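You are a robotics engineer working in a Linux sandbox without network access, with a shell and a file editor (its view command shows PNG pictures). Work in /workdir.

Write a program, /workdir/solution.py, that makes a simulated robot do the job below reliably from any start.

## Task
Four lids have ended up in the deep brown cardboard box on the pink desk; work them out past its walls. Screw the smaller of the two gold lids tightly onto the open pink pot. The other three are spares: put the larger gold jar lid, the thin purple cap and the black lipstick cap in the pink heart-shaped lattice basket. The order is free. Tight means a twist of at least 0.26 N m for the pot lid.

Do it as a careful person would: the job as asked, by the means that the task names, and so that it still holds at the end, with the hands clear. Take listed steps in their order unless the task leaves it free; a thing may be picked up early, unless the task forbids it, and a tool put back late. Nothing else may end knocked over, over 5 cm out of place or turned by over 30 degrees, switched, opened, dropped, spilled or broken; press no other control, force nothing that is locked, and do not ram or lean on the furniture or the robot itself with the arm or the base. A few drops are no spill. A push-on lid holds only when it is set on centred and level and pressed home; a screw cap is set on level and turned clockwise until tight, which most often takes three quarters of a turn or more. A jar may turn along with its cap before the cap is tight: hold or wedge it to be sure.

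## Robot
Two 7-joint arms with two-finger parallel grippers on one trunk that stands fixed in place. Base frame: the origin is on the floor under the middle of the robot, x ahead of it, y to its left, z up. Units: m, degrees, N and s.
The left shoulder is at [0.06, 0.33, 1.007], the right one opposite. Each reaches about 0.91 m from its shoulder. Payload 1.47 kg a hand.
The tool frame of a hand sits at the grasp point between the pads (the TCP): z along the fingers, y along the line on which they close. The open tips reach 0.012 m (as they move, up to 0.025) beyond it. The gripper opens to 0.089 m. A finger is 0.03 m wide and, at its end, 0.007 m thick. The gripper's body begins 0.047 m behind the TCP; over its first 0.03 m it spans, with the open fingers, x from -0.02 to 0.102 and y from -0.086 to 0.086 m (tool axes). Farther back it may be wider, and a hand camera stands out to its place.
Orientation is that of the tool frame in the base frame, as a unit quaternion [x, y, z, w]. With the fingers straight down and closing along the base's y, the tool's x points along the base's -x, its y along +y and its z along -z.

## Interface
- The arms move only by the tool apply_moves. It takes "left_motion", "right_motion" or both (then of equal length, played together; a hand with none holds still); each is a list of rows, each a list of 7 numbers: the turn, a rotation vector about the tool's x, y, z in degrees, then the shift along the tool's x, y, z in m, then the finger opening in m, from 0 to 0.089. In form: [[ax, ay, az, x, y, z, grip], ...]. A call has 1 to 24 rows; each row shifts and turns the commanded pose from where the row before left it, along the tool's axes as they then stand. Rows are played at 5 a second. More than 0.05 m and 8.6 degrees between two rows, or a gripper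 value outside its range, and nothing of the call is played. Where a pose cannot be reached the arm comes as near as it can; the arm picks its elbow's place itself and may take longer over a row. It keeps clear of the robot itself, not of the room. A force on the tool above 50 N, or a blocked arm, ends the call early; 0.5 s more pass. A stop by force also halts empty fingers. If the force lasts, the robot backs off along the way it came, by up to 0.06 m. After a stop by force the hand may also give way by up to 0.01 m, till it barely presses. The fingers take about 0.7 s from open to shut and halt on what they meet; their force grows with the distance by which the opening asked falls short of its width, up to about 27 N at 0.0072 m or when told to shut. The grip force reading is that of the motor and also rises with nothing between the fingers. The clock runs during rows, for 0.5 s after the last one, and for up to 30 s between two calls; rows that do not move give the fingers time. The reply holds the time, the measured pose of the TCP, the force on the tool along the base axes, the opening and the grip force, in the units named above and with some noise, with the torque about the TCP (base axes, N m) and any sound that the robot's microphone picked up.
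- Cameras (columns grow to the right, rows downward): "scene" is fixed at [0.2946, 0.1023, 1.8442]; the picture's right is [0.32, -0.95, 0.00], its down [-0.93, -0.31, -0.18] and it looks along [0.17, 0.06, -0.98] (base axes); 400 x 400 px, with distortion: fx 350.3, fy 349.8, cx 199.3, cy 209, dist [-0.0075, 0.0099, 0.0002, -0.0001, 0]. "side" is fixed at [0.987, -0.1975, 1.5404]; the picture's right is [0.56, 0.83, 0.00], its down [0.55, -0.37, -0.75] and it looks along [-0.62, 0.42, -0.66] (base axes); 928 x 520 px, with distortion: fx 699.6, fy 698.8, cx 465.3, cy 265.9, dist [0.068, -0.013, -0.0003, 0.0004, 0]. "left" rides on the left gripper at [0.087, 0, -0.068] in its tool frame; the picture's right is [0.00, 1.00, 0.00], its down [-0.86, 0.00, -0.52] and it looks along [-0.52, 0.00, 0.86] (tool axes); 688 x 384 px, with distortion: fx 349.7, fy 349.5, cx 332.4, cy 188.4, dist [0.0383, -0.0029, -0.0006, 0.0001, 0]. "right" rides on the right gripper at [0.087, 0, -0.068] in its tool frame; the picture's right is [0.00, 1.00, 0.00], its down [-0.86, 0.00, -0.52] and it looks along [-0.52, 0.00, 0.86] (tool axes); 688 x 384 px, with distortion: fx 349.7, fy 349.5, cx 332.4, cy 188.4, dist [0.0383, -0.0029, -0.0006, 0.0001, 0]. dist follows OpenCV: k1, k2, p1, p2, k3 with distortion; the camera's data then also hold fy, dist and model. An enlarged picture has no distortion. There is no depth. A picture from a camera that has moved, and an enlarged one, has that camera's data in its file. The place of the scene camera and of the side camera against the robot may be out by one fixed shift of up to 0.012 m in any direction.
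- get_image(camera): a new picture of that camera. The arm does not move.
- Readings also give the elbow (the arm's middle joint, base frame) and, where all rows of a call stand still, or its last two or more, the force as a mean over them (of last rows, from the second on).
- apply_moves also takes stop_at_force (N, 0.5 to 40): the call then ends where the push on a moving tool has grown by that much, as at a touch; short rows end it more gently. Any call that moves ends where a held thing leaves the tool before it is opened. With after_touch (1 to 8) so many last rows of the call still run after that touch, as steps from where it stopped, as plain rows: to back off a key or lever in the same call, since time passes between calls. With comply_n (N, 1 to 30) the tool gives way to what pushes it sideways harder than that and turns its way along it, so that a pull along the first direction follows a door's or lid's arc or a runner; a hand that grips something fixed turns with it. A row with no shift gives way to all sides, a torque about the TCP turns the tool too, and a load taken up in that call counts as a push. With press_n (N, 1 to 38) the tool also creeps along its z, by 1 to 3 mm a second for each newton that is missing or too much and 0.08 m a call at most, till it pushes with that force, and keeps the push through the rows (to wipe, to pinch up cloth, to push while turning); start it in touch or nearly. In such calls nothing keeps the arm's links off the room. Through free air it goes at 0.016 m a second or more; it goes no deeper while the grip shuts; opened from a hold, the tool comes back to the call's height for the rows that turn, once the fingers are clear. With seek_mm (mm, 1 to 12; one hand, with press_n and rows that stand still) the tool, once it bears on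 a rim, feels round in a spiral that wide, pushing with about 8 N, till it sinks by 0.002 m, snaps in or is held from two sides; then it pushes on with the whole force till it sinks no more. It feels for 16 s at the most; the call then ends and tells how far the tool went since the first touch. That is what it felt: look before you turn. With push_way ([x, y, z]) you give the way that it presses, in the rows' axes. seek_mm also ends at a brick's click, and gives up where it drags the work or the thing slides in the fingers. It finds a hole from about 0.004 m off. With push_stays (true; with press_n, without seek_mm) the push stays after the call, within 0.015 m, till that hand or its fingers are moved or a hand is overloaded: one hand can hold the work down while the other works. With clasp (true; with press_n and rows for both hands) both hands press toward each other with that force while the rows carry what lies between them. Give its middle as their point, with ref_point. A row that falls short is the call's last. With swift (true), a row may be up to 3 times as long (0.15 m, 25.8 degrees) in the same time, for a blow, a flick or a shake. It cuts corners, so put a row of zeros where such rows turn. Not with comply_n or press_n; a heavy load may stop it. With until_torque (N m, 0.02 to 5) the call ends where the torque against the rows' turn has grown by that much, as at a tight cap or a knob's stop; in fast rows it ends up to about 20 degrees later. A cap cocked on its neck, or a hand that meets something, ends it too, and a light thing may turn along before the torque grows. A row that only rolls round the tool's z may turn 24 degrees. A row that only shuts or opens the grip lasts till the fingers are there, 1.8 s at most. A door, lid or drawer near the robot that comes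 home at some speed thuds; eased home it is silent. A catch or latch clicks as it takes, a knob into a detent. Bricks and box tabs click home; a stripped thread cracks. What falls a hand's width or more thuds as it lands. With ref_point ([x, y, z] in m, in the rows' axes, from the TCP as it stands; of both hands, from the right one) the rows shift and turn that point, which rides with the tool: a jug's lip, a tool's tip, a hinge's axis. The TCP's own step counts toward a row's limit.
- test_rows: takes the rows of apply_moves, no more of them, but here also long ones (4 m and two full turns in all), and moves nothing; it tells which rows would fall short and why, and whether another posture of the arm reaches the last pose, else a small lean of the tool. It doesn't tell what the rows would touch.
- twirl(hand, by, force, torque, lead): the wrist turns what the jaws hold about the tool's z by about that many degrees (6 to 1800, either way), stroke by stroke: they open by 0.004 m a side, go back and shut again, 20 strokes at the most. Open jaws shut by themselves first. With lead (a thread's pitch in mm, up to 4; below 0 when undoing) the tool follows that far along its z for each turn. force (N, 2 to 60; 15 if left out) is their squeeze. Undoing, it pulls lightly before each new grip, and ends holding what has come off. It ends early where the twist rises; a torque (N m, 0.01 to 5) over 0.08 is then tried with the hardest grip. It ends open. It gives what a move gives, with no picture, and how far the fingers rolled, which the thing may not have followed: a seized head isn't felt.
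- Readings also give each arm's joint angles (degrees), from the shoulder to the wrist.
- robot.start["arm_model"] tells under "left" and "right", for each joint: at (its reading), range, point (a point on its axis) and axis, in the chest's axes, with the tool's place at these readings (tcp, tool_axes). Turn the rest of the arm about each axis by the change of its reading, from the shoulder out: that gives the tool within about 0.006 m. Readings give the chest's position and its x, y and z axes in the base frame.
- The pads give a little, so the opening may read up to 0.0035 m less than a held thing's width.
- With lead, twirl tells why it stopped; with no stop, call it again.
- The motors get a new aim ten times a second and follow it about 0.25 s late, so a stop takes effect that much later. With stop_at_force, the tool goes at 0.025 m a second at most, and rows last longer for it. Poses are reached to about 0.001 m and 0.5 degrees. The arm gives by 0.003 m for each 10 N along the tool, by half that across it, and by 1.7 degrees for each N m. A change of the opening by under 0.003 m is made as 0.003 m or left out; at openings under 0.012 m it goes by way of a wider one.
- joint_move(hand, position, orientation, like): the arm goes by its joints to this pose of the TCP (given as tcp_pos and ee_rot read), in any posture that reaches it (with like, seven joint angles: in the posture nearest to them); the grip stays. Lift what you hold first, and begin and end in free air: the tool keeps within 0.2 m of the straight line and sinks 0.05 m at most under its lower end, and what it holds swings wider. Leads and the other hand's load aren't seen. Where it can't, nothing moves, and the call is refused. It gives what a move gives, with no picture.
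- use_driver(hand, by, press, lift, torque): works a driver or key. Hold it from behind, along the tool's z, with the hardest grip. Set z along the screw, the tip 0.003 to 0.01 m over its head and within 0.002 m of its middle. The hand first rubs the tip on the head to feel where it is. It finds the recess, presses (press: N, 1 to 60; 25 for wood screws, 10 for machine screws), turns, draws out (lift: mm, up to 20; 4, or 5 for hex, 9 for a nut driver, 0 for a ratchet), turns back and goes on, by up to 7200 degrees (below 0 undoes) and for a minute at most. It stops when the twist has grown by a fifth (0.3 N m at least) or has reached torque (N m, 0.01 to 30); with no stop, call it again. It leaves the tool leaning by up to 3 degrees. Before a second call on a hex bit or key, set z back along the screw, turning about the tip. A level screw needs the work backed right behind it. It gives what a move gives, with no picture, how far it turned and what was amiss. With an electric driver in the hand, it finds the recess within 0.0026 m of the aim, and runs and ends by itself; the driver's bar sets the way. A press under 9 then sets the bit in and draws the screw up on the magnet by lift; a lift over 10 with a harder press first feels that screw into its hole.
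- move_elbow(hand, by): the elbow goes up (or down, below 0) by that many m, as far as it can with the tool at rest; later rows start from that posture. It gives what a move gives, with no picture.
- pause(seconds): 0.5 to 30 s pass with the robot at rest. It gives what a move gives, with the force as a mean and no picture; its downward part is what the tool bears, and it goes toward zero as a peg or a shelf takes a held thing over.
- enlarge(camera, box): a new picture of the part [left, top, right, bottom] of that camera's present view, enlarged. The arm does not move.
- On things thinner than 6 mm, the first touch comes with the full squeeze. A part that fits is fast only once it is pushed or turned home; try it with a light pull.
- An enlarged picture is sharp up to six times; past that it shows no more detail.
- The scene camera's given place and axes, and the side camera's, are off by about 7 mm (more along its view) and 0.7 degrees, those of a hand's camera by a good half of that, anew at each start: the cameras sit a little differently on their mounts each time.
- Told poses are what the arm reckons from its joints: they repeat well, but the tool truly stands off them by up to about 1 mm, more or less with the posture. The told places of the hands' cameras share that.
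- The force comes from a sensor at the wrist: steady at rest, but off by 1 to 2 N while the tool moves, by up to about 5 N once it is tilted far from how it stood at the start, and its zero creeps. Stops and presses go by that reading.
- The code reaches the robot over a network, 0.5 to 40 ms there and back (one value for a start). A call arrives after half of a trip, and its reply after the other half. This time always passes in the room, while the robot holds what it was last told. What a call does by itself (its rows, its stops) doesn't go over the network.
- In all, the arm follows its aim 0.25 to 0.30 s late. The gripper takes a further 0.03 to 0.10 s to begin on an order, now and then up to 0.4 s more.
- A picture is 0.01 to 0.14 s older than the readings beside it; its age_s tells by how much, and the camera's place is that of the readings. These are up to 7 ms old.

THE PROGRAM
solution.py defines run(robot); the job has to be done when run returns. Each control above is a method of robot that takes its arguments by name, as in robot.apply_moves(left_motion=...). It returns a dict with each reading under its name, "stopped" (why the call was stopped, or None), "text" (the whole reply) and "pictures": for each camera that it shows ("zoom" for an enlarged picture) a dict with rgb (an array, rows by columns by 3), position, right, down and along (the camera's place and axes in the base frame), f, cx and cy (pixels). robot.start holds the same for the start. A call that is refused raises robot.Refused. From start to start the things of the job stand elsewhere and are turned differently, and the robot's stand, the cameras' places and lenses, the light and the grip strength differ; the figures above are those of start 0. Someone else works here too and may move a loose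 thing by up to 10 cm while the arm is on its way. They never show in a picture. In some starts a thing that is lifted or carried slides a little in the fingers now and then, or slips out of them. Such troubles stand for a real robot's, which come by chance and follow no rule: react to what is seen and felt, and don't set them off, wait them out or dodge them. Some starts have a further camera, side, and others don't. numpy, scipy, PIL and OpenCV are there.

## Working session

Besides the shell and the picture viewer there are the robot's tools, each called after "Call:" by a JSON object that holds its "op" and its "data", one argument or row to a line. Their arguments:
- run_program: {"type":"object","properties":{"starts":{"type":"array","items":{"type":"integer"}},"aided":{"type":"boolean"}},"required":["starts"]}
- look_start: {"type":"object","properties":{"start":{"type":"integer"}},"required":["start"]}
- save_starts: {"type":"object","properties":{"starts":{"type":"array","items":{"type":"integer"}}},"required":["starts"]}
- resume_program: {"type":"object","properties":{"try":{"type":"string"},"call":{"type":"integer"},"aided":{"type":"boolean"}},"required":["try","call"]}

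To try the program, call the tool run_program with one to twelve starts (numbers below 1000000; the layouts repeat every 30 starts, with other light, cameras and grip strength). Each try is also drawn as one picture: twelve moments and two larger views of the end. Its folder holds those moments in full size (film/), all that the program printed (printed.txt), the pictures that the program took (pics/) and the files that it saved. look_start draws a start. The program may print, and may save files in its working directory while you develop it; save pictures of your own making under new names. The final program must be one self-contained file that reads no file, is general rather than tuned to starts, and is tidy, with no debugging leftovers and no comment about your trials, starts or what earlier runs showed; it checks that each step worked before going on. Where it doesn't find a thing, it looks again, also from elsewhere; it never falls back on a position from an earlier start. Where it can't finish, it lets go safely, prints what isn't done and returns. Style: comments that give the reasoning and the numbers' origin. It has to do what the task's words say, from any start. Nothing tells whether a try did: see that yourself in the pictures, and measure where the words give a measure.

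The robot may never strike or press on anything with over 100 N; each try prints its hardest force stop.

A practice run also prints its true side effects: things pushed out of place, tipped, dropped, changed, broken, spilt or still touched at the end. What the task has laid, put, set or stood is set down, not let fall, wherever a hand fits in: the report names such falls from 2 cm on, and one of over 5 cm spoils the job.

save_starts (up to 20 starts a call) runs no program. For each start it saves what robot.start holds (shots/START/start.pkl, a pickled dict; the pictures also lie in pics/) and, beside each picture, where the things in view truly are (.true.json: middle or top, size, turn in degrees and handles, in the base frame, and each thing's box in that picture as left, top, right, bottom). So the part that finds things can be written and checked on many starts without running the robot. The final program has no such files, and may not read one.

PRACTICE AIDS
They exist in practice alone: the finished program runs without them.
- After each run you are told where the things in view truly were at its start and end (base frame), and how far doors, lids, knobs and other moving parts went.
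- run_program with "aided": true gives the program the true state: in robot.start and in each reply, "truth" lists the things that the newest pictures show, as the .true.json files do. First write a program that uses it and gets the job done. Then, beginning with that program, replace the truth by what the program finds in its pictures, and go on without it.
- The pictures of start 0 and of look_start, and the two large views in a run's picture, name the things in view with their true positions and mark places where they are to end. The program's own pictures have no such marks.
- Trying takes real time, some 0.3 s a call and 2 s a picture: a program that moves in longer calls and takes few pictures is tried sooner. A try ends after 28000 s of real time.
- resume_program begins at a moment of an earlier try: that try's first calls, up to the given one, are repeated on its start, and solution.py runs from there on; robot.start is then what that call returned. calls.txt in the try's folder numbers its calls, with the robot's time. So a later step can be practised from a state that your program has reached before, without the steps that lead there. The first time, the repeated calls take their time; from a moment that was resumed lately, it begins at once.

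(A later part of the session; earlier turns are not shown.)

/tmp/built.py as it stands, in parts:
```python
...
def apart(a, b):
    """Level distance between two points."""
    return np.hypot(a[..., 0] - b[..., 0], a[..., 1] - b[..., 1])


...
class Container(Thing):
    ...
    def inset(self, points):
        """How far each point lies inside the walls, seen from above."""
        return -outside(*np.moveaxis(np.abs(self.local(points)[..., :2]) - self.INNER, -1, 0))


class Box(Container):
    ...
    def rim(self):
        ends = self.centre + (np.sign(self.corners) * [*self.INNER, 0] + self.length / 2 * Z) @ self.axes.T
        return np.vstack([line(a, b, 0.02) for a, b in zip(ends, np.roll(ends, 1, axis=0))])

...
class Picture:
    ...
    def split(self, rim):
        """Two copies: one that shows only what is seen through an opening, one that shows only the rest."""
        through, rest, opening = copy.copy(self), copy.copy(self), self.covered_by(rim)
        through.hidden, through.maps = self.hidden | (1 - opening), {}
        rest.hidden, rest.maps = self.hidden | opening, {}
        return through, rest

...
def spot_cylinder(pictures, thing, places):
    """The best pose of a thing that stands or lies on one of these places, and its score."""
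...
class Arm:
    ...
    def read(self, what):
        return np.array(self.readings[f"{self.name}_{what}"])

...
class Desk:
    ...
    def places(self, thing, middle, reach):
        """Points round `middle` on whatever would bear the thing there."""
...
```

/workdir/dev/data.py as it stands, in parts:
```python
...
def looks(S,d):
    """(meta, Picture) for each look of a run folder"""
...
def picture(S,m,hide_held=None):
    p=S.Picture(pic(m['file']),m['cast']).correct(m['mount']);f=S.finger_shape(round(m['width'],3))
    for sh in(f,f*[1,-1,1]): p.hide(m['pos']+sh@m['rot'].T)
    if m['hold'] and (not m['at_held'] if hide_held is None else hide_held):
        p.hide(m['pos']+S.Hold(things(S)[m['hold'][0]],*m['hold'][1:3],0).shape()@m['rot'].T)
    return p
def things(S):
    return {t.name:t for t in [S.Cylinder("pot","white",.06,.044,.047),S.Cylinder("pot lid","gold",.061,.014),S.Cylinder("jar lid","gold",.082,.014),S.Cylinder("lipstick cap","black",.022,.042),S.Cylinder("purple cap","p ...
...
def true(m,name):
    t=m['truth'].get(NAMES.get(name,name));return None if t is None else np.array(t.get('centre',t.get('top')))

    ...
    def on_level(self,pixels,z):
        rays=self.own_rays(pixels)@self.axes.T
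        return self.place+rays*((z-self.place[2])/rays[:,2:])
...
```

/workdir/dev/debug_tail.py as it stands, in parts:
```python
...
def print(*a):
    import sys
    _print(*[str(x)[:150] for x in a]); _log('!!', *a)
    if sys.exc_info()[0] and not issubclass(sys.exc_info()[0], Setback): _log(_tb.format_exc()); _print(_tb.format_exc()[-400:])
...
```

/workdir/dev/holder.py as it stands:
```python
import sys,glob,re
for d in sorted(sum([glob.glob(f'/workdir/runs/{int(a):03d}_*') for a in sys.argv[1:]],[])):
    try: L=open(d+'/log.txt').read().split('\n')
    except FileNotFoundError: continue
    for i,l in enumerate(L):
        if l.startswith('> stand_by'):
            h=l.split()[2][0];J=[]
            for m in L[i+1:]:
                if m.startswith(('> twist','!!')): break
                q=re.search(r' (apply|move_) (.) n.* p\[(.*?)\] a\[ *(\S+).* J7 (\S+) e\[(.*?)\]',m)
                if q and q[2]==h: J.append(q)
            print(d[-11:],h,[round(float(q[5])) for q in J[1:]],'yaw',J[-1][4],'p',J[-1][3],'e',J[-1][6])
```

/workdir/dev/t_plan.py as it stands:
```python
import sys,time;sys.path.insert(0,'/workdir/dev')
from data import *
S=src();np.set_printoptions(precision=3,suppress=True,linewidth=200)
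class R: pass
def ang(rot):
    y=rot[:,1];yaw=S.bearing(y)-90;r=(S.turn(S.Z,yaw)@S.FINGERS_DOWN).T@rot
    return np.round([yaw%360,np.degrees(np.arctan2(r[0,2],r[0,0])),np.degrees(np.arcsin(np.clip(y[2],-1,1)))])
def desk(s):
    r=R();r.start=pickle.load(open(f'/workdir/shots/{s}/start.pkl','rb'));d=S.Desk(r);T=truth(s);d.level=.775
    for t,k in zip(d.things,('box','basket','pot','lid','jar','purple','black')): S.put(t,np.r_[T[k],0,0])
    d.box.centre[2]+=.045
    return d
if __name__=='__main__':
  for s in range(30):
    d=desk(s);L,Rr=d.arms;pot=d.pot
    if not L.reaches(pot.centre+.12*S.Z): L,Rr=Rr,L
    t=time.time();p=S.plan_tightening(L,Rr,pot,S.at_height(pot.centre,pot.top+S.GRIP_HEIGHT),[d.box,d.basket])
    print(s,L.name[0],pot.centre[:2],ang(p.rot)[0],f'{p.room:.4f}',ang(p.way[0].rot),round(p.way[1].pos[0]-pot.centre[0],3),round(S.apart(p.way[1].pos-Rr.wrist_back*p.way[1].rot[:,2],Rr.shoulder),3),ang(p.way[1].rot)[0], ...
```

Call:
{"op": "run_program", "data": {
  "starts": [62,70,72,73,74,75,76,77,78,79,80,81],
  "aided": true
}}

```text
start 62: the program ran to its end; ended at 508 s after 291 calls; force stops 0; side effects: none; picture: runs/034_start62/film.png
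truly, at the start (base frame, m): rose balm pot middle [0.407, -0.121, 0.797], turned -46.0 degrees; jar lid middle [0.595, 0.02, 0.786], turned -90.0 degrees; lattice basket top [0.663, 0.337, 0.779], turned -90.0 degrees; lipstick cap middle [0.535, -0.03, 0.8], turned -90.0 degrees; marker cap middle [0.525, 0.03, 0.808], turned -90.0 degrees; gold hair clip middle [0.395, 0.182, 0.78], turned -2.0 degrees; finger ring middle [0.479, 0.201, 0.798], turned -79.0 degrees; finger ring middle [0.477, 0.232, 0.798], turned -84.0 degrees; finger ring middle [0.477, 0.263, 0.798], turned -93.0 degrees; finger ring middle [0.477, 0.294, 0.798], turned -94.0 degrees; finger ring middle [0.522, 0.207, 0.798], turned -82.0 degrees; finger ring middle [0.518, 0.234, 0.798], turned -81.0 degrees; finger ring middle [0.519, 0.264, 0.798], turned -80.0 degrees; finger ring middle [0.475, 0.321, 0.798], turned -78.0 degrees; ring tray middle [0.496, 0.279, 0.791], turned -87.0 degrees; finger ring middle [0.514, 0.297, 0.798], turned -79.0 degrees
truly, at the end (base frame, m): rose balm pot middle [0.414, -0.125, 0.797], turned -58.0 degrees; jar lid middle [0.661, 0.354, 0.786], turned 58.0 degrees; lattice basket top [0.661, 0.339, 0.779], turned -90.0 degrees; lipstick cap middle [0.681, 0.358, 0.804], turned -97.0 degrees; marker cap middle [0.659, 0.304, 0.808], turned 90.0 degrees; finger ring middle [0.471, 0.352, 0.798], turned -88.0 degrees; finger ring middle [0.475, 0.321, 0.798], turned -78.0 degrees; finger ring middle [0.477, 0.294, 0.798], turned -94.0 degrees; finger ring middle [0.477, 0.263, 0.798], turned -93.0 degrees; finger ring middle [0.477, 0.232, 0.798], turned -84.0 degrees; pot lid middle [0.414, -0.125, 0.817], turned 37.0 degrees; finger ring middle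 [0.512, 0.322, 0.798], turned -92.0 degrees; finger ring middle [0.513, 0.354, 0.798], turned -86.0 degrees; finger ring middle [0.514, 0.297, 0.798], turned -79.0 degrees; finger ring middle [0.479, 0.201, 0.798], turned -79.0 degrees; ring tray middle [0.496, 0.279, 0.791], turned -87.0 degrees
truly, parts that move: pink desk upper left drawer slides from 0 (shut) to 220 (open) mm: 0 at the start, 0 to 0 on the way, 0 at the end; card terminal ok key slides from 0 (shut) to 3 (open) mm: -0 at the start, -0 to -0 on the way, -0 at the end; calculator seven key slides from 0 (shut) to 3 (open) mm: -0 at the start, -0 to -0 on the way, -0 at the end; calculator clear key slides from 0 (shut) to 3 (open) mm: -0 at the start, -0 to -0 on the way, -0 at the end; calculator one key slides from 0 (shut) to 3 (open) mm: -0 at the start, -0 to -0 on the way, -0 at the end; calculator four key slides from 0 (shut) to 3 (open) mm: -0 at the start, -0 to -0 on the way, -0 at the end; calculator zero key slides from 0 (shut) to 3 (open) mm: -0 at the start, -0 to -0 on the way, -0 at the end; calculator two key slides from 0 (shut) to 3 (open) mm: -0 at the start, -0 to -0 on the way, -0 at the end
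put the lipstick cap in the basket: the lipstick cap slipped out of the fingers
screw the lid onto the pot: the pot lid slipped out of the fingers
the pot lid is screwed on with a twist of 0.42 N m

start 70: the program ran to its end; ended at 558 s after 319 calls; force stops 0; side effects: none; picture: runs/034_start70/film.png
truly, at the start (base frame, m): rose balm pot middle [0.552, -0.189, 0.797], turned 122.0 degrees; jar lid middle [0.745, -0.13, 0.786], turned -90.0 degrees; lattice basket top [0.813, 0.187, 0.779], turned -90.0 degrees; lipstick cap middle [0.685, -0.18, 0.8], turned -90.0 degrees; marker cap middle [0.675, -0.12, 0.808], turned -90.0 degrees; gold hair clip middle [0.545, 0.032, 0.78], turned -2.0 degrees; finger ring middle [0.627, 0.082, 0.798], turned -84.0 degrees; finger ring middle [0.629, 0.051, 0.798], turned -79.0 degrees; finger ring middle [0.627, 0.113, 0.798], turned -93.0 degrees; finger ring middle [0.627, 0.144, 0.798], turned -94.0 degrees; finger ring middle [0.625, 0.171, 0.798], turned -78.0 degrees; finger ring middle [0.621, 0.201, 0.798], turned -88.0 degrees; ring tray middle [0.646, 0.129, 0.791], turned -87.0 degrees; finger ring middle [0.668, 0.084, 0.798], turned -81.0 degrees; finger ring middle [0.672, 0.057, 0.798], turned -82.0 degrees; finger ring middle [0.669, 0.114, 0.798], turned -80.0 degrees
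truly, at the end (base frame, m): rose balm pot middle [0.554, -0.19, 0.797], turned 113.0 degrees; jar lid middle [0.809, 0.202, 0.786], turned 69.0 degrees; lattice basket top [0.811, 0.19, 0.779], turned -90.0 degrees; lipstick cap middle [0.831, 0.226, 0.814], turned -139.0 degrees; marker cap middle [0.83, 0.14, 0.808], turned 41.0 degrees
truly, parts that move: calculator clear key slides from 0 (shut) to 3 (open) mm: -0 at the start, -0 to -0 on the way, -0 at the end; calculator one key slides from 0 (shut) to 3 (open) mm: -0 at the start, -0 to -0 on the way, -0 at the end; calculator four key slides from 0 (shut) to 3 (open) mm: -0 at the start, -0 to -0 on the way, -0 at the end; calculator seven key slides from 0 (shut) to 3 (open) mm: -0 at the start, -0 to -0 on the way, -0 at the end; calculator zero key slides from 0 (shut) to 3 (open) mm: -0 at the start, -0 to -0 on the way, -0 at the end; calculator two key slides from 0 (shut) to 3 (open) mm: -0 at the start, -0 to -0 on the way, -0 at the end; calculator five key slides from 0 (shut) to 3 (open) mm: -0 at the start, -0 to -0 on the way, -0 at the end; calculator eight key slides from 0 (shut) to 3 (open) mm: -0 at the start, -0 to -0 on the way, -0 at the end
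the pot lid is screwed on with a twist of 0.41 N m

start 72: the program ran to its end; ended at 459 s after 264 calls; force stops 0; side effects: none; picture: runs/034_start72/film.png
truly, at the start (base frame, m): rose balm pot middle [0.426, -0.037, 0.797], turned 2.0 degrees; jar lid middle [0.595, 0.07, 0.786], turned -90.0 degrees; lattice basket top [0.663, 0.387, 0.779], turned -90.0 degrees; lipstick cap middle [0.535, 0.02, 0.8], turned -90.0 degrees; marker cap middle [0.525, 0.08, 0.808], turned -90.0 degrees; gold hair clip middle [0.395, 0.232, 0.78], turned -2.0 degrees; finger ring middle [0.479, 0.251, 0.798], turned -79.0 degrees; finger ring middle [0.477, 0.282, 0.798], turned -84.0 degrees; finger ring middle [0.477, 0.313, 0.798], turned -93.0 degrees; finger ring middle [0.522, 0.257, 0.798], turned -82.0 degrees; finger ring middle [0.518, 0.284, 0.798], turned -81.0 degrees; finger ring middle [0.477, 0.344, 0.798], turned -94.0 degrees; finger ring middle [0.519, 0.314, 0.798], turned -80.0 degrees; finger ring middle [0.475, 0.371, 0.798], turned -78.0 degrees; ring tray middle [0.496, 0.329, 0.791], turned -87.0 degrees; finger ring middle [0.514, 0.347, 0.798], turned -79.0 degrees
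truly, at the end (base frame, m): rose balm pot middle [0.429, -0.038, 0.797], turned -4.0 degrees; jar lid middle [0.662, 0.405, 0.786], turned 63.0 degrees; lattice basket top [0.663, 0.387, 0.779], turned -90.0 degrees; lipstick cap middle [0.683, 0.35, 0.8], turned 102.0 degrees; marker cap middle [0.657, 0.353, 0.808], turned 63.0 degrees; finger ring middle [0.477, 0.344, 0.798], turned -94.0 degrees; finger ring middle [0.477, 0.313, 0.798], turned -93.0 degrees; finger ring middle [0.475, 0.371, 0.798], turned -78.0 degrees; finger ring middle [0.477, 0.282, 0.798], turned -84.0 degrees; finger ring middle [0.471, 0.402, 0.798], turned -88.0 degrees; finger ring middle [0.479, 0.251, 0.798], turned -79.0 degrees; gold hair clip middle [0.395, 0.232, 0.78], turned -2.0 degrees; finger ring middle [0.514, 0.347, 0.798], turned -79.0 degrees; finger ring middle [0.512, 0.372, 0.798], turned -92.0 degrees; finger ring middle [0.519, 0.314, 0.798], turned -80.0 degrees; finger ring middle [0.518, 0.284, 0.798], turned -81.0 degrees
truly, parts that move: pink desk upper left drawer slides from 0 (shut) to 220 (open) mm: 0 at the start, 0 to 0 on the way, 0 at the end; card terminal ok key slides from 0 (shut) to 3 (open) mm: -0 at the start, -0 to -0 on the way, -0 at the end; calculator seven key slides from 0 (shut) to 3 (open) mm: -0 at the start, -0 to -0 on the way, -0 at the end; calculator four key slides from 0 (shut) to 3 (open) mm: -0 at the start, -0 to -0 on the way, -0 at the end; calculator clear key slides from 0 (shut) to 3 (open) mm: -0 at the start, -0 to -0 on the way, -0 at the end; calculator one key slides from 0 (shut) to 3 (open) mm: -0 at the start, -0 to -0 on the way, -0 at the end; calculator zero key slides from 0 (shut) to 3 (open) mm: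 -0 at the start, -0 to -0 on the way, -0 at the end; calculator two key slides from 0 (shut) to 3 (open) mm: -0 at the start, -0 to -0 on the way, -0 at the end
the pot lid is screwed on with a twist of 0.39 N m

start 73: the program ran to its end; ended at 440 s after 256 calls; force stops 0; side effects: none; picture: runs/034_start73/film.png
truly, at the start (base frame, m): rose balm pot middle [0.42, 0.105, 0.797], turned -72.0 degrees; jar lid middle [0.595, 0.02, 0.786], turned -90.0 degrees; lattice basket top [0.663, 0.337, 0.779], turned -90.0 degrees; lipstick cap middle [0.535, -0.03, 0.8], turned -90.0 degrees; marker cap middle [0.525, 0.03, 0.808], turned -90.0 degrees; finger ring middle [0.477, 0.263, 0.798], turned -93.0 degrees; finger ring middle [0.477, 0.232, 0.798], turned -84.0 degrees; finger ring middle [0.477, 0.294, 0.798], turned -94.0 degrees; finger ring middle [0.479, 0.202, 0.798], turned -79.0 degrees; finger ring middle [0.475, 0.321, 0.798], turned -78.0 degrees; gold hair clip middle [0.395, 0.182, 0.78], turned -2.0 degrees; finger ring middle [0.471, 0.352, 0.798], turned -88.0 degrees; finger ring middle [0.518, 0.234, 0.798], turned -81.0 degrees; finger ring middle [0.519, 0.264, 0.798], turned -80.0 degrees; finger ring middle [0.513, 0.297, 0.798], turned -79.0 degrees; ring tray middle [0.496, 0.279, 0.791], turned -87.0 degrees
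truly, at the end (base frame, m): rose balm pot middle [0.423, 0.105, 0.797], turned -76.0 degrees; jar lid middle [0.663, 0.354, 0.786], turned 74.0 degrees; lattice basket top [0.663, 0.337, 0.779], turned -90.0 degrees; lipstick cap middle [0.677, 0.3, 0.8], turned 98.0 degrees; marker cap middle [0.653, 0.305, 0.808], turned 70.0 degrees; finger ring middle [0.471, 0.352, 0.798], turned -88.0 degrees; finger ring middle [0.475, 0.321, 0.798], turned -78.0 degrees; finger ring middle [0.477, 0.294, 0.798], turned -94.0 degrees; finger ring middle [0.477, 0.263, 0.798], turned -93.0 degrees; finger ring middle [0.477, 0.232, 0.798], turned -84.0 degrees; finger ring middle [0.512, 0.322, 0.798], turned -92.0 degrees; finger ring middle [0.513, 0.355, 0.798], turned -86.0 degrees; finger ring middle [0.513, 0.297, 0.798], turned -79.0 degrees; finger ring middle [0.479, 0.202, 0.798], turned -79.0 degrees; finger ring middle [0.519, 0.264, 0.798], turned -80.0 degrees; ring tray middle [0.496, 0.279, 0.791], turned -87.0 degrees
truly, parts that move: card terminal ok key slides from 0 (shut) to 3 (open) mm: -0 at the start, -0 to -0 on the way, -0 at the end; calculator seven key slides from 0 (shut) to 3 (open) mm: -0 at the start, -0 to -0 on the way, -0 at the end; calculator clear key slides from 0 (shut) to 3 (open) mm: -0 at the start, -0 to -0 on the way, -0 at the end; calculator one key slides from 0 (shut) to 3 (open) mm: -0 at the start, -0 to -0 on the way, -0 at the end; calculator four key slides from 0 (shut) to 3 (open) mm: -0 at the start, -0 to -0 on the way, -0 at the end; calculator zero key slides from 0 (shut) to 3 (open) mm: -0 at the start, -0 to -0 on the way, -0 at the end; calculator two key slides from 0 (shut) to 3 (open) mm: -0 at the start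, -0 to -0 on the way, -0 at the end; calculator five key slides from 0 (shut) to 3 (open) mm: -0 at the start, -0 to -0 on the way, -0 at the end
the pot lid is screwed on with a twist of 0.38 N m

start 74: the program ran to its end; ended at 442 s after 255 calls; force stops 0; side effects: none; picture: runs/034_start74/film.png
truly, at the start (base frame, m): rose balm pot middle [0.473, 0.029, 0.797], turned 26.0 degrees; jar lid middle [0.645, 0.07, 0.786], turned -90.0 degrees; lattice basket top [0.713, 0.387, 0.779], turned -90.0 degrees; lipstick cap middle [0.585, 0.02, 0.8], turned -90.0 degrees; marker cap middle [0.575, 0.08, 0.808], turned -90.0 degrees; gold hair clip middle [0.445, 0.232, 0.78], turned -2.0 degrees
truly, at the end (base frame, m): rose balm pot middle [0.476, 0.029, 0.797], turned 23.0 degrees; jar lid middle [0.711, 0.402, 0.786], turned 77.0 degrees; lattice basket top [0.711, 0.388, 0.779], turned -89.0 degrees; lipstick cap middle [0.72, 0.421, 0.814], turned 87.0 degrees; marker cap middle [0.711, 0.346, 0.808], turned 67.0 degrees; gold hair clip middle [0.445, 0.232, 0.78], turned -2.0 degrees; finger ring middle [0.527, 0.344, 0.798], turned -94.0 degrees; finger ring middle [0.527, 0.313, 0.798], turned -93.0 degrees; finger ring middle [0.525, 0.371, 0.798], turned -78.0 degrees; finger ring middle [0.527, 0.282, 0.798], turned -84.0 degrees; finger ring middle [0.521, 0.401, 0.798], turned -88.0 degrees; finger ring middle [0.529, 0.251, 0.798], turned -79.0 degrees
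truly, parts that move: pink desk upper left drawer slides from 0 (shut) to 220 (open) mm: 0 at the start, 0 to 0 on the way, 0 at the end; card terminal ok key slides from 0 (shut) to 3 (open) mm: -0 at the start, -0 to -0 on the way, -0 at the end; calculator seven key slides from 0 (shut) to 3 (open) mm: -0 at the start, -0 to -0 on the way, -0 at the end; calculator clear key slides from 0 (shut) to 3 (open) mm: -0 at the start, -0 to -0 on the way, -0 at the end; calculator one key slides from 0 (shut) to 3 (open) mm: -0 at the start, -0 to -0 on the way, -0 at the end; calculator four key slides from 0 (shut) to 3 (open) mm: -0 at the start, -0 to -0 on the way, -0 at the end; calculator zero key slides from 0 (shut) to 3 (open) mm: -0 at the start, -0 to -0 on the way, -0 at the end; calculator two key slides from 0 (shut) to 3 (open) mm: -0 at the start, -0 to -0 on the way, -0 at the end
the pot lid is screwed on with a twist of 0.43 N m

start 75: the program ran to its end; ended at 425 s after 246 calls; force stops 0; side effects: none; picture: runs/034_start75/film.png
truly, at the start (base frame, m): rose balm pot middle [0.404, 0.113, 0.797], turned 123.0 degrees; jar lid middle [0.595, 0.02, 0.786], turned -90.0 degrees; lattice basket top [0.663, 0.337, 0.779], turned -90.0 degrees; lipstick cap middle [0.535, -0.03, 0.8], turned -90.0 degrees; marker cap middle [0.525, 0.03, 0.808], turned -90.0 degrees; finger ring middle [0.477, 0.294, 0.798], turned -94.0 degrees; finger ring middle [0.514, 0.297, 0.798], turned -79.0 degrees; finger ring middle [0.477, 0.263, 0.798], turned -93.0 degrees; finger ring middle [0.519, 0.264, 0.798], turned -80.0 degrees; finger ring middle [0.475, 0.321, 0.798], turned -78.0 degrees; finger ring middle [0.512, 0.322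, 0.798], turned -92.0 degrees; finger ring middle [0.477, 0.232, 0.798], turned -84.0 degrees; finger ring middle [0.518, 0.234, 0.798], turned -81.0 degrees; finger ring middle [0.471, 0.352, 0.798], turned -88.0 degrees; finger ring middle [0.513, 0.354, 0.798], turned -86.0 degrees; finger ring middle [0.522, 0.207, 0.798], turned -82.0 degrees
truly, at the end (base frame, m): rose balm pot middle [0.408, 0.114, 0.797], turned 117.0 degrees; jar lid middle [0.664, 0.355, 0.786], turned 72.0 degrees; lattice basket top [0.664, 0.337, 0.779], turned -90.0 degrees; lipstick cap middle [0.691, 0.307, 0.8], turned 99.0 degrees; marker cap middle [0.661, 0.305, 0.808], turned 65.0 degrees; finger ring middle [0.471, 0.352, 0.798], turned -88.0 degrees; finger ring middle [0.475, 0.321, 0.798], turned -78.0 degrees; finger ring middle [0.477, 0.294, 0.798], turned -94.0 degrees; finger ring middle [0.477, 0.263, 0.798], turned -93.0 degrees; finger ring middle [0.477, 0.232, 0.798], turned -84.0 degrees; finger ring middle [0.512, 0.322, 0.798], turned -92.0 degrees; finger ring middle [0.513, 0.354, 0.798], turned -86.0 degrees; finger ring middle [0.514, 0.297, 0.798], turned -79.0 degrees; pot lid middle [0.408, 0.114, 0.817], turned 61.0 degrees; finger ring middle [0.479, 0.201, 0.798], turned -79.0 degrees; ring tray middle [0.496, 0.279, 0.791], turned -87.0 degrees
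truly, parts that move: pink desk upper left drawer slides from 0 (shut) to 220 (open) mm: 0 at the start, 0 to 0 on the way, 0 at the end; card terminal ok key slides from 0 (shut) to 3 (open) mm: -0 at the start, -0 to -0 on the way, -0 at the end; calculator clear key slides from 0 (shut) to 3 (open) mm: -0 at the start, -0 to -0 on the way, -0 at the end; calculator one key slides from 0 (shut) to 3 (open) mm: -0 at the start, -0 to -0 on the way, -0 at the end; calculator four key slides from 0 (shut) to 3 (open) mm: -0 at the start, -0 to -0 on the way, -0 at the end; calculator seven key slides from 0 (shut) to 3 (open) mm: -0 at the start, -0 to -0 on the way, -0 at the end; calculator zero key slides from 0 (shut) to 3 (open) mm: -0 at the start, -0 to -0 on the way, -0 at the end; calculator two key slides from 0 (shut) to 3 (open) mm: -0 at the start, -0 to -0 on the way, -0 at the end
the pot lid is screwed on with a twist of 0.40 N m

start 76: the program ran to its end; ended at 440 s after 252 calls; force stops 0; side effects: none; picture: runs/034_start76/film.png
truly, at the start (base frame, m): rose balm pot middle [0.413, -0.048, 0.797], turned 13.0 degrees; jar lid middle [0.595, 0.07, 0.786], turned -90.0 degrees; lattice basket top [0.663, 0.387, 0.779], turned -90.0 degrees; lipstick cap middle [0.535, 0.02, 0.8], turned -90.0 degrees; marker cap middle [0.525, 0.08, 0.808], turned -90.0 degrees; open mailing box middle [0.57, 0.02, 0.82], turned -90.0 degrees; pot lid middle [0.6, -0.04, 0.786], turned -90.0 degrees; gold hair clip middle [0.395, 0.232, 0.78], turned -2.0 degrees; finger ring middle [0.479, 0.251, 0.798], turned -79.0 degrees; finger ring middle [0.477, 0.282, 0.798], turned -84.0 degrees; finger ring middle [0.522, 0.257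, 0.798], turned -82.0 degrees
truly, at the end (base frame, m): rose balm pot middle [0.417, -0.049, 0.797], turned 5.0 degrees; jar lid middle [0.663, 0.401, 0.786], turned 68.0 degrees; lattice basket top [0.662, 0.387, 0.779], turned -90.0 degrees; lipstick cap middle [0.677, 0.349, 0.8], turned 96.0 degrees; marker cap middle [0.653, 0.353, 0.808], turned 79.0 degrees; finger ring middle [0.477, 0.344, 0.798], turned -94.0 degrees; finger ring middle [0.477, 0.313, 0.798], turned -93.0 degrees; finger ring middle [0.475, 0.371, 0.798], turned -78.0 degrees; finger ring middle [0.477, 0.282, 0.798], turned -84.0 degrees; finger ring middle [0.471, 0.402, 0.798], turned -88.0 degrees; finger ring middle [0.479, 0.251, 0.798], turned -79.0 degrees; gold hair clip middle [0.395, 0.232, 0.78], turned -2.0 degrees; finger ring middle [0.514, 0.347, 0.798], turned -79.0 degrees; finger ring middle [0.512, 0.372, 0.798], turned -92.0 degrees; finger ring middle [0.519, 0.314, 0.798], turned -80.0 degrees; finger ring middle [0.518, 0.284, 0.798], turned -81.0 degrees
truly, parts that move: pink desk upper left drawer slides from 0 (shut) to 220 (open) mm: 0 at the start, 0 to 0 on the way, 0 at the end; card terminal ok key slides from 0 (shut) to 3 (open) mm: -0 at the start, -0 to -0 on the way, -0 at the end; calculator seven key slides from 0 (shut) to 3 (open) mm: -0 at the start, -0 to -0 on the way, -0 at the end; calculator clear key slides from 0 (shut) to 3 (open) mm: -0 at the start, -0 to -0 on the way, -0 at the end; calculator one key slides from 0 (shut) to 3 (open) mm: -0 at the start, -0 to -0 on the way, -0 at the end; calculator four key slides from 0 (shut) to 3 (open) mm: -0 at the start, -0 to -0 on the way, -0 at the end; calculator zero key slides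 from 0 (shut) to 3 (open) mm: -0 at the start, -0 to -0 on the way, -0 at the end; calculator two key slides from 0 (shut) to 3 (open) mm: -0 at the start, -0 to -0 on the way, -0 at the end
the pot lid is screwed on with a twist of 0.38 N m

start 77: the program ran to its end; ended at 438 s after 252 calls; force stops 0; side effects: none; picture: runs/034_start77/film.png
truly, at the start (base frame, m): rose balm pot middle [0.464, 0.079, 0.797], turned -76.0 degrees; jar lid middle [0.645, 0.02, 0.786], turned -90.0 degrees; lattice basket top [0.713, 0.337, 0.779], turned -90.0 degrees; lipstick cap middle [0.585, -0.03, 0.8], turned -90.0 degrees; marker cap middle [0.575, 0.03, 0.808], turned -90.0 degrees; gold hair clip middle [0.445, 0.182, 0.78], turned -2.0 degrees; finger ring middle [0.529, 0.201, 0.798], turned -79.0 degrees; finger ring middle [0.527, 0.232, 0.798], turned -84.0 degrees; finger ring middle [0.527, 0.263, 0.798], turned -93.0 degrees; finger ring middle [0.527, 0.294, 0.798], turned -94.0 degrees; finger ring middle [0.572, 0.207, 0.798], turned -82.0 degrees; finger ring middle [0.568, 0.234, 0.798], turned -81.0 degrees; finger ring middle [0.525, 0.321, 0.798], turned -78.0 degrees; finger ring middle [0.569, 0.264, 0.798], turned -80.0 degrees; open mailing box middle [0.62, -0.03, 0.82], turned -90.0 degrees; ring tray middle [0.546, 0.279, 0.791], turned -87.0 degrees
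truly, at the end (base frame, m): rose balm pot middle [0.469, 0.079, 0.797], turned -80.0 degrees; jar lid middle [0.711, 0.351, 0.786], turned 75.0 degrees; lattice basket top [0.711, 0.336, 0.779], turned -90.0 degrees; lipstick cap middle [0.723, 0.297, 0.8], turned 69.0 degrees; marker cap middle [0.7, 0.3, 0.808], turned 56.0 degrees; finger ring middle [0.521, 0.351, 0.798], turned -88.0 degrees; finger ring middle [0.525, 0.321, 0.798], turned -78.0 degrees; finger ring middle [0.527, 0.294, 0.798], turned -94.0 degrees; finger ring middle [0.527, 0.263, 0.798], turned -93.0 degrees
truly, parts that move: pink desk upper left drawer slides from 0 (shut) to 220 (open) mm: 0 at the start, 0 to 0 on the way, 0 at the end; card terminal ok key slides from 0 (shut) to 3 (open) mm: -0 at the start, -0 to -0 on the way, -0 at the end; calculator clear key slides from 0 (shut) to 3 (open) mm: -0 at the start, -0 to -0 on the way, -0 at the end; calculator one key slides from 0 (shut) to 3 (open) mm: -0 at the start, -0 to -0 on the way, -0 at the end; calculator four key slides from 0 (shut) to 3 (open) mm: -0 at the start, -0 to -0 on the way, -0 at the end; calculator seven key slides from 0 (shut) to 3 (open) mm: -0 at the start, -0 to -0 on the way, -0 at the end; calculator zero key slides from 0 (shut) to 3 (open) mm: -0 at the start, -0 to -0 on the way, -0 at the end; calculator two key slides from 0 (shut) to 3 (open) mm: -0 at the start, -0 to -0 on the way, -0 at the end
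the pot lid is screwed on with a twist of 0.41 N m

start 78: the program ran to its end; ended at 425 s after 245 calls; force stops 0; side effects: none; picture: runs/034_start78/film.png
truly, at the start (base frame, m): rose balm pot middle [0.45, -0.039, 0.797], turned -37.0 degrees; jar lid middle [0.645, -0.03, 0.786], turned -90.0 degrees; lattice basket top [0.713, 0.287, 0.779], turned -90.0 degrees; lipstick cap middle [0.585, -0.08, 0.8], turned -90.0 degrees; marker cap middle [0.575, -0.02, 0.808], turned -90.0 degrees; gold hair clip middle [0.445, 0.132, 0.78], turned -2.0 degrees; finger ring middle [0.527, 0.182, 0.798], turned -84.0 degrees; finger ring middle [0.529, 0.151, 0.798], turned -79.0 degrees; finger ring middle [0.527, 0.213, 0.798], turned -93.0 degrees; finger ring middle [0.527, 0.244, 0.798], turned -94.0 degrees
truly, at the end (base frame, m): rose balm pot middle [0.452, -0.037, 0.797], turned -43.0 degrees; jar lid middle [0.715, 0.3, 0.786], turned 64.0 degrees; lattice basket top [0.714, 0.287, 0.779], turned -90.0 degrees; lipstick cap middle [0.716, 0.318, 0.814], turned 46.0 degrees; marker cap middle [0.715, 0.249, 0.808], turned 88.0 degrees; finger ring middle [0.521, 0.301, 0.798], turned -88.0 degrees; finger ring middle [0.525, 0.271, 0.798], turned -78.0 degrees; finger ring middle [0.527, 0.244, 0.798], turned -94.0 degrees
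truly, parts that move: card terminal ok key slides from 0 (shut) to 3 (open) mm: -0 at the start, -0 to -0 on the way, -0 at the end; calculator clear key slides from 0 (shut) to 3 (open) mm: -0 at the start, -0 to -0 on the way, -0 at the end; calculator one key slides from 0 (shut) to 3 (open) mm: -0 at the start, -0 to -0 on the way, -0 at the end; calculator four key slides from 0 (shut) to 3 (open) mm: -0 at the start, -0 to -0 on the way, -0 at the end; calculator seven key slides from 0 (shut) to 3 (open) mm: -0 at the start, -0 to -0 on the way, -0 at the end; calculator zero key slides from 0 (shut) to 3 (open) mm: -0 at the start, -0 to -0 on the way, -0 at the end; calculator two key slides from 0 (shut) to 3 (open) mm: -0 at the start, -0 to -0 on the way, -0 at the end; calculator five key slides from 0 (shut) to 3 (open) mm: -0 at the start, -0 to -0 on the way, -0 at the end
the pot lid is screwed on with a twist of 0.41 N m

start 79: the program ran to its end; ended at 428 s after 251 calls; force stops 0; side effects: none; picture: runs/034_start79/film.png
truly, at the start (base frame, m): rose balm pot middle [0.443, 0.133, 0.797], turned 143.0 degrees; jar lid middle [0.645, 0.07, 0.786], turned -90.0 degrees; lattice basket top [0.713, 0.387, 0.779], turned -90.0 degrees; lipstick cap middle [0.585, 0.02, 0.8], turned -90.0 degrees; marker cap middle [0.575, 0.08, 0.808], turned -90.0 degrees; open mailing box middle [0.62, 0.02, 0.82], turned -90.0 degrees; pot lid middle [0.65, -0.04, 0.786], turned -90.0 degrees; gold hair clip middle [0.445, 0.232, 0.78], turned -2.0 degrees; finger ring middle [0.529, 0.251, 0.798], turned -79.0 degrees
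truly, at the end (base frame, m): rose balm pot middle [0.447, 0.136, 0.797], turned 132.0 degrees; jar lid middle [0.713, 0.4, 0.786], turned 64.0 degrees; lattice basket top [0.711, 0.388, 0.779], turned -90.0 degrees; lipstick cap middle [0.732, 0.347, 0.8], turned 102.0 degrees; marker cap middle [0.7, 0.348, 0.808], turned 97.0 degrees; pot lid middle [0.447, 0.136, 0.817], turned 55.0 degrees; finger ring middle [0.527, 0.344, 0.798], turned -94.0 degrees; gold hair clip middle [0.445, 0.232, 0.78], turned -2.0 degrees; finger ring middle [0.527, 0.313, 0.798], turned -93.0 degrees; finger ring middle [0.525, 0.371, 0.798], turned -78.0 degrees; finger ring middle [0.521, 0.401, 0.798], turned -88.0 degrees; finger ring middle [0.527, 0.282, 0.798], turned -84.0 degrees; finger ring middle [0.529, 0.251, 0.798], turned -79.0 degrees
truly, parts that move: card terminal ok key slides from 0 (shut) to 3 (open) mm: -0 at the start, -0 to -0 on the way, -0 at the end; calculator seven key slides from 0 (shut) to 3 (open) mm: -0 at the start, -0 to -0 on the way, -0 at the end; calculator clear key slides from 0 (shut) to 3 (open) mm: -0 at the start, -0 to -0 on the way, -0 at the end; calculator one key slides from 0 (shut) to 3 (open) mm: -0 at the start, -0 to -0 on the way, -0 at the end; calculator four key slides from 0 (shut) to 3 (open) mm: -0 at the start, -0 to -0 on the way, -0 at the end; calculator zero key slides from 0 (shut) to 3 (open) mm: -0 at the start, -0 to -0 on the way, -0 at the end; calculator two key slides from 0 (shut) to 3 (open) mm: -0 at the start, -0 to -0 on the way, -0 at the end; calculator five key slides from 0 (shut) to 3 (open) mm: -0 at the start, -0 to -0 on the way, -0 at the end
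the pot lid is screwed on with a twist of 0.38 N m

start 80: the program ran to its end; ended at 440 s after 258 calls; force stops 0; side effects: none; picture: runs/034_start80/film.png
truly, at the start (base frame, m): rose balm pot middle [0.374, 0.013, 0.797], turned 173.0 degrees; jar lid middle [0.545, 0.07, 0.786], turned -90.0 degrees; lattice basket top [0.613, 0.387, 0.779], turned -90.0 degrees; lipstick cap middle [0.485, 0.02, 0.8], turned -90.0 degrees; marker cap middle [0.475, 0.08, 0.808], turned -90.0 degrees; finger ring middle [0.427, 0.282, 0.798], turned -84.0 degrees; finger ring middle [0.429, 0.252, 0.798], turned -79.0 degrees; finger ring middle [0.427, 0.313, 0.798], turned -93.0 degrees; finger ring middle [0.468, 0.284, 0.798], turned -81.0 degrees; finger ring middle [0.427, 0.344, 0.798], turned -94.0 degrees; finger ring middle [0.472, 0.257, 0.798], turned -82.0 degrees; finger ring middle [0.469, 0.314, 0.798], turned -80.0 degrees; finger ring middle [0.425, 0.371, 0.798], turned -78.0 degrees; gold hair clip middle [0.345, 0.232, 0.78], turned -2.0 degrees; finger ring middle [0.463, 0.347, 0.798], turned -79.0 degrees; ring tray middle [0.446, 0.329, 0.791], turned -87.0 degrees
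truly, at the end (base frame, m): rose balm pot middle [0.375, 0.014, 0.797], turned 168.0 degrees; jar lid middle [0.612, 0.4, 0.786], turned 63.0 degrees; lattice basket top [0.611, 0.386, 0.779], turned -90.0 degrees; lipstick cap middle [0.624, 0.346, 0.8], turned 107.0 degrees; marker cap middle [0.599, 0.348, 0.808], turned 70.0 degrees; finger ring middle [0.427, 0.344, 0.798], turned -94.0 degrees; finger ring middle [0.427, 0.313, 0.798], turned -93.0 degrees; finger ring middle [0.425, 0.371, 0.798], turned -78.0 degrees; finger ring middle [0.427, 0.282, 0.798], turned -84.0 degrees; finger ring middle [0.421, 0.402, 0.798], turned -88.0 degrees; finger ring middle [0.429, 0.252, 0.798], turned -79.0 degrees; finger ring middle [0.463, 0.347, 0.798], turned -79.0 degrees; finger ring middle [0.462, 0.372, 0.798], turned -92.0 degrees; finger ring middle [0.469, 0.314, 0.798], turned -80.0 degrees; finger ring middle [0.468, 0.284, 0.798], turned -81.0 degrees; ring tray middle [0.446, 0.329, 0.791], turned -87.0 degrees
truly, parts that move: card terminal ok key slides from 0 (shut) to 3 (open) mm: -0 at the start, -0 to -0 on the way, -0 at the end; calculator seven key slides from 0 (shut) to 3 (open) mm: -0 at the start, -0 to -0 on the way, -0 at the end; calculator four key slides from 0 (shut) to 3 (open) mm: -0 at the start, -0 to -0 on the way, -0 at the end; calculator one key slides from 0 (shut) to 3 (open) mm: -0 at the start, -0 to -0 on the way, -0 at the end; calculator clear key slides from 0 (shut) to 3 (open) mm: -0 at the start, -0 to -0 on the way, -0 at the end; calculator zero key slides from 0 (shut) to 3 (open) mm: -0 at the start, -0 to -0 on the way, -0 at the end; calculator two key slides from 0 (shut) to 3 (open) mm: -0 at the start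, -0 to -0 on the way, -0 at the end; calculator five key slides from 0 (shut) to 3 (open) mm: -0 at the start, -0 to -0 on the way, -0 at the end
the pot lid is screwed on with a twist of 0.42 N m

start 81: the program ran to its end; ended at 437 s after 253 calls; force stops 0; side effects: none; picture: runs/034_start81/film.png
truly, at the start (base frame, m): rose balm pot middle [0.391, -0.141, 0.797], turned -67.0 degrees; jar lid middle [0.595, 0.02, 0.786], turned -90.0 degrees; lattice basket top [0.663, 0.337, 0.779], turned -90.0 degrees; lipstick cap middle [0.535, -0.03, 0.8], turned -90.0 degrees; marker cap middle [0.525, 0.03, 0.808], turned -90.0 degrees; gold hair clip middle [0.395, 0.182, 0.78], turned -2.0 degrees; finger ring middle [0.479, 0.201, 0.798], turned -79.0 degrees; finger ring middle [0.477, 0.232, 0.798], turned -84.0 degrees; finger ring middle [0.477, 0.263, 0.798], turned -93.0 degrees; finger ring middle [0.522, 0.207, 0.798], turned -82.0 degrees; finger ring middle [0.518, 0.234, 0.798], turned -81.0 degrees; finger ring middle [0.477, 0.294, 0.798], turned -94.0 degrees; finger ring middle [0.519, 0.264, 0.798], turned -80.0 degrees; finger ring middle [0.475, 0.321, 0.798], turned -78.0 degrees; ring tray middle [0.496, 0.279, 0.791], turned -87.0 degrees; finger ring middle [0.514, 0.297, 0.798], turned -79.0 degrees
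truly, at the end (base frame, m): rose balm pot middle [0.391, -0.143, 0.797], turned -74.0 degrees; jar lid middle [0.661, 0.357, 0.786], turned 63.0 degrees; lattice basket top [0.663, 0.337, 0.779], turned -90.0 degrees; lipstick cap middle [0.665, 0.37, 0.814], turned 74.0 degrees; marker cap middle [0.667, 0.304, 0.808], turned 88.0 degrees; finger ring middle [0.471, 0.352, 0.798], turned -88.0 degrees; finger ring middle [0.475, 0.321, 0.798], turned -78.0 degrees; pot lid middle [0.391, -0.143, 0.817], turned 41.0 degrees; finger ring middle [0.477, 0.294, 0.798], turned -94.0 degrees; finger ring middle [0.477, 0.263, 0.798], turned -93.0 degrees; finger ring middle [0.477, 0.232, 0.798], turned -84.0 degrees; finger ring middle [0.512, 0.322, 0.798], turned -92.0 degrees; finger ring middle [0.513, 0.354, 0.798], turned -86.0 degrees; finger ring middle [0.514, 0.297, 0.798], turned -79.0 degrees; finger ring middle [0.479, 0.201, 0.798], turned -79.0 degrees; ring tray middle [0.496, 0.279, 0.791], turned -87.0 degrees
truly, parts that move: card terminal ok key slides from 0 (shut) to 3 (open) mm: -0 at the start, -0 to -0 on the way, -0 at the end; calculator seven key slides from 0 (shut) to 3 (open) mm: -0 at the start, -0 to -0 on the way, -0 at the end; calculator clear key slides from 0 (shut) to 3 (open) mm: -0 at the start, -0 to -0 on the way, -0 at the end; calculator one key slides from 0 (shut) to 3 (open) mm: -0 at the start, -0 to -0 on the way, -0 at the end; calculator four key slides from 0 (shut) to 3 (open) mm: -0 at the start, -0 to -0 on the way, -0 at the end; calculator zero key slides from 0 (shut) to 3 (open) mm: -0 at the start, -0 to -0 on the way, -0 at the end; calculator two key slides from 0 (shut) to 3 (open) mm: -0 at the start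, -0 to -0 on the way, -0 at the end; calculator five key slides from 0 (shut) to 3 (open) mm: -0 at the start, -0 to -0 on the way, -0 at the end
the pot lid is screwed on with a twist of 0.40 N m
```

```bash
cd /workdir; cat > dev/marg.py <<'E'
import sys,glob,re,collections,numpy as np
for d in sorted(sum([glob.glob(f'/workdir/runs/{int(a):03d}_*') for a in sys.argv[1:]],[])):
    L=open(d+'/log.txt').read().split('\n');i0=next(i for i,l in enumerate(L) if l.startswith('> stow'));best=collections.defaultdict(list);cur={};wrong=[]
    def flush():
        for k,(s,e) in cur.items():
            best[k].append(s)
            if s>(.3 if k=='basket' else .5) and e>4: wrong.append(f'{k[:4]}:{s}/{e:.0f}')
        cur.clear()
    for l in L[i0:]:
        if ' image ' in l: flush()
        m=re.match(r'   see (.*?) (\[.*?\]|None) score (\S+) (ERR \[(.*?)\])?',l)
        if m:
            e=np.hypot(*map(float,m[5].split()[:2])) if m[5] else -1
            if float(m[3])>cur.get(m[1],(-9,))[0]: cur[m[1]]=(float(m[3]),e)
    flush()
    print(d[-7:],sum(' image ' in l for l in L),' '.join(f'{k[:5]} {min(v):.2f}/{np.median(v):.2f}' for k,v in sorted(best.items()) if k!='box'),wrong,L[-2])
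E
python3 dev/marg.py 34; python3 dev/holder.py 34; grep -h "sound\|heard" runs/034_*/log.txt | sed 's/.*\[.sound//' | cut -c1-150 | tail -5
```

```text
start62 43 baske 0.29/0.43 jar l 0.42/0.71 lipst 0.49/0.79 pot 0.66/0.69 pot l 0.70/0.94 purpl 0.31/0.98 [] cpu 69
start70 45 baske 0.29/0.39 jar l 0.52/0.95 lipst 0.40/0.79 pot 0.65/0.69 pot l 0.77/0.92 purpl 0.77/0.92 ['jar :0.56/9', 'lips:0.55/64'] cpu 60
start72 39 baske 0.40/0.44 jar l 0.15/0.90 lipst 0.45/0.79 pot 0.74/0.78 pot l 0.86/0.93 purpl 0.84/0.98 ['lips:0.62/11'] cpu 54
start73 38 baske 0.42/0.46 jar l 0.44/0.79 lipst 0.60/0.82 pot 0.74/0.76 pot l 0.87/0.93 purpl 0.86/0.98 ['lips:0.64/165', 'lips:0.6/12'] cpu 52
start74 38 baske 0.34/0.43 jar l 0.11/0.80 lipst 0.44/0.80 pot 0.76/0.83 pot l 0.76/0.94 purpl 0.83/0.98 ['bask:0.34/23'] cpu 52
start75 38 baske 0.37/0.51 jar l 0.72/0.86 lipst 0.50/0.78 pot 0.72/0.76 pot l 0.86/0.94 purpl 0.84/0.98 [] cpu 53
start76 38 baske 0.37/0.45 jar l 0.51/0.82 lipst 0.38/0.81 pot 0.60/0.68 pot l 0.81/0.93 purpl 0.87/0.98 ['pot:0.6/4', 'lips:0.58/12'] cpu 54
start77 38 baske 0.36/0.45 jar l 0.62/0.87 lipst 0.50/0.80 pot 0.68/0.69 pot l 0.88/0.94 purpl 0.86/0.98 ['lips:0.53/176'] cpu 54
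start78 38 baske 0.36/0.42 jar l 0.43/0.94 lipst 0.53/0.78 pot 0.69/0.71 pot l 0.87/0.93 purpl 0.87/0.99 ['lips:0.53/124'] cpu 54
start79 38 baske 0.37/0.45 jar l 0.72/0.91 lipst 0.43/0.76 pot 0.67/0.70 pot l 0.86/0.94 purpl 0.79/0.97 [] cpu 51
start80 38 baske 0.38/0.42 jar l 0.74/0.94 lipst 0.44/0.81 pot 0.74/0.81 pot l 0.87/0.93 purpl 0.85/0.98 ['lips:0.57/9'] cpu 49
start81 39 baske 0.33/0.41 jar l 0.32/0.86 lipst 0.35/0.81 pot 0.76/0.76 pot l 0.85/0.94 purpl 0.85/0.99 ['lips:0.51/63'] cpu 53
034_start62 r [-126, -126, -146, -146] yaw 263. p 0.3905, -0.2557, 0.8861 e  0.09 -0.35  1.3 
034_start62 r [-127, -127, -146, -146, -153, -156, -157] yaw 262. p 0.412, -0.1291, 0.8162 e  0.16 -0.32  1.29
034_start70 l [10, 10, 18, 10, 15, 15, 15] yaw 133. p 0.5257, -0.1876, 0.8158 e 0.2  0.11 1.16
034_start72 r [-117, -119, -142, -142, -155, -158, -158] yaw 255. p 0.4049, -0.0405, 0.8148 e  0.15 -0.28  1.29
034_start73 r [-26, 16, 3, 3, 6, 7, 7] yaw 230. p 0.4179, 0.1021, 0.8158 e  0.18 -0.14  1.2 
034_start74 r [-111, -116, -145, -145, -152, -152, -152] yaw 251. p 0.4565, 0.0257, 0.8157 e  0.16 -0.22  1.27
034_start75 r [-56, 6, 3, 3, 7, 8, 8] yaw 233. p 0.4003, 0.109, 0.8153 e  0.17 -0.13  1.2 
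034_start76 r [-111, -120, -143, -143, -155, -157, -157] yaw 258. p 0.4077, -0.0539, 0.8157 e  0.15 -0.29  1.29
034_start77 r [-16, 2, 4, 4, 8, 8, 8] yaw 225. p 0.4528, 0.0743, 0.8158 e  0.19 -0.15  1.2 
034_start78 r [-113, -114, -143, -143, -154, -157, -157] yaw 249. p 0.4477, -0.0416, 0.8155 e  0.16 -0.27  1.28
034_start79 r [-56, 9, 10, 10, 19, 21, 20] yaw 230. p 0.4409, 0.1294, 0.817 e  0.15 -0.11  1.19
034_start80 r [-118, -118, -138, -138, -160, -167, -167] yaw 253. p 0.3553, 0.011, 0.8158 e  0.14 -0.29  1.29
034_start81 r [-130, -130, -149, -149, -154, -157, -157] yaw 267. p 0.3886, -0.1453, 0.8151 e  0.16 -0.34  1.29
  #134 t225.9 apply l n24  p[0.6439, 0.2253, 0.989] a[315.  -4.   3.] F[0.0, -0.7, 0.3] T[0.1, 0.03, -0.01] w0.0 g14.6 J7 132.0 e[0.2  0.23 1.25] H[ 1
```

```bash
cd /workdir; cat > dev/t_ghost.py <<'E'
import sys,time;sys.path.insert(0,'/workdir/dev')
from t_plan import *
from multiprocessing import Pool
def one(dd):
    s=int(dd.split('start')[-1]);L=looks(S,dd);d=desk(s%30);out=[]
    rest=[m for m in L if np.any(m['mount']) and m['file']];last={}
    for m in rest:
        for t in d.things[2:]:
            if true(m,t.name) is not None: last[t.name]=true(m,t.name)
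        if m['hold'] or m['pos'][2]<.98: continue
        p=picture(S,m);d.level=m['level'];d.lid_on_pot=m['lid_on_pot']
        for t in d.things: t.centre,t.axes=m['things'][t.name]
        mid=p.on_level([p.middle],d.level+.045)[0];through,r=p.split(d.box.rim())
        for base,pp in((d.box,through),(d.basket,r)):
            if base.axes is None or S.apart(mid,base.centre)>.13: continue
            for t in d.things[3:]:
                if t.name not in last or (t is d.pot_lid and base is d.basket): continue
                pl=d.places(t,mid,.3);pl=pl[base.inset(pl)>0];pose,score=S.spot_cylinder([pp],t,pl)
                out.append(dict(run=dd,n=m['n'],base=base.name,thing=t.name,there=bool(base.inset(last[t.name])>0),score=score,pose=pose,err=999 if pose is None else S.apart(pose,last[t.name])*1e3))
    return out
if __name__=='__main__':
    D=[d for a in sys.argv[1:] for d in sorted(glob.glob('/workdir/runs/'+a)) if os.path.exists(d+'/looks.pkl')]
    with Pool(2) as P: R=sum(P.map(one,D,1),[])
    pickle.dump(R,open('/tmp/ghost.pkl','wb'))
    for b in('box','basket'):
        for t in('jar lid','pot lid','purple cap','lipstick cap'):
            r=[x for x in R if x['base']==b and x['thing']==t]
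            T=[x['score'] for x in r if x['there'] and x['err']<6];W=[x['score'] for x in r if x['there'] and x['err']>=6];F=[x['score'] for x in r if not x['there']]
            if r: print(b,t,'true',len(T),np.percentile(T or [0],[0,10,50]),'wrong',len(W),np.sort(W)[-3:],'absent',len(F),np.sort(F)[-5:])
E
time OMP_NUM_THREADS=1 python3 dev/t_ghost.py '034_*' '031_*' '028_start[34]*'
```

```text
box jar lid true 63 [0.357 0.803 0.934] wrong 1 [0.299] absent 118 [0.397 0.398 0.402 0.404 0.414]
box pot lid true 170 [0.763 0.857 0.928] wrong 0 [] absent 12 [0.191 0.2   0.239 0.259 0.27 ]
box purple cap true 85 [0.673 0.913 0.988] wrong 2 [0. 0.] absent 95 [0. 0. 0. 0. 0.]
box lipstick cap true 126 [0.49  0.715 0.787] wrong 6 [0.677 0.694 0.725] absent 50 [0.035 0.038 0.039 0.048 0.376]
basket jar lid true 79 [0.319 0.433 0.762] wrong 22 [0.475 0.476 0.563] absent 0 []
basket purple cap true 74 [0.29  0.777 0.867] wrong 3 [0.    0.2   0.447] absent 24 [0. 0. 0. 0. 0.]
basket lipstick cap true 17 [0.409 0.464 0.722] wrong 28 [0.603 0.614 0.651] absent 56 [0.463 0.482 0.485 0.491 0.521]
real	0m41.121s
user	1m12.790s
sys	0m7.024s
```

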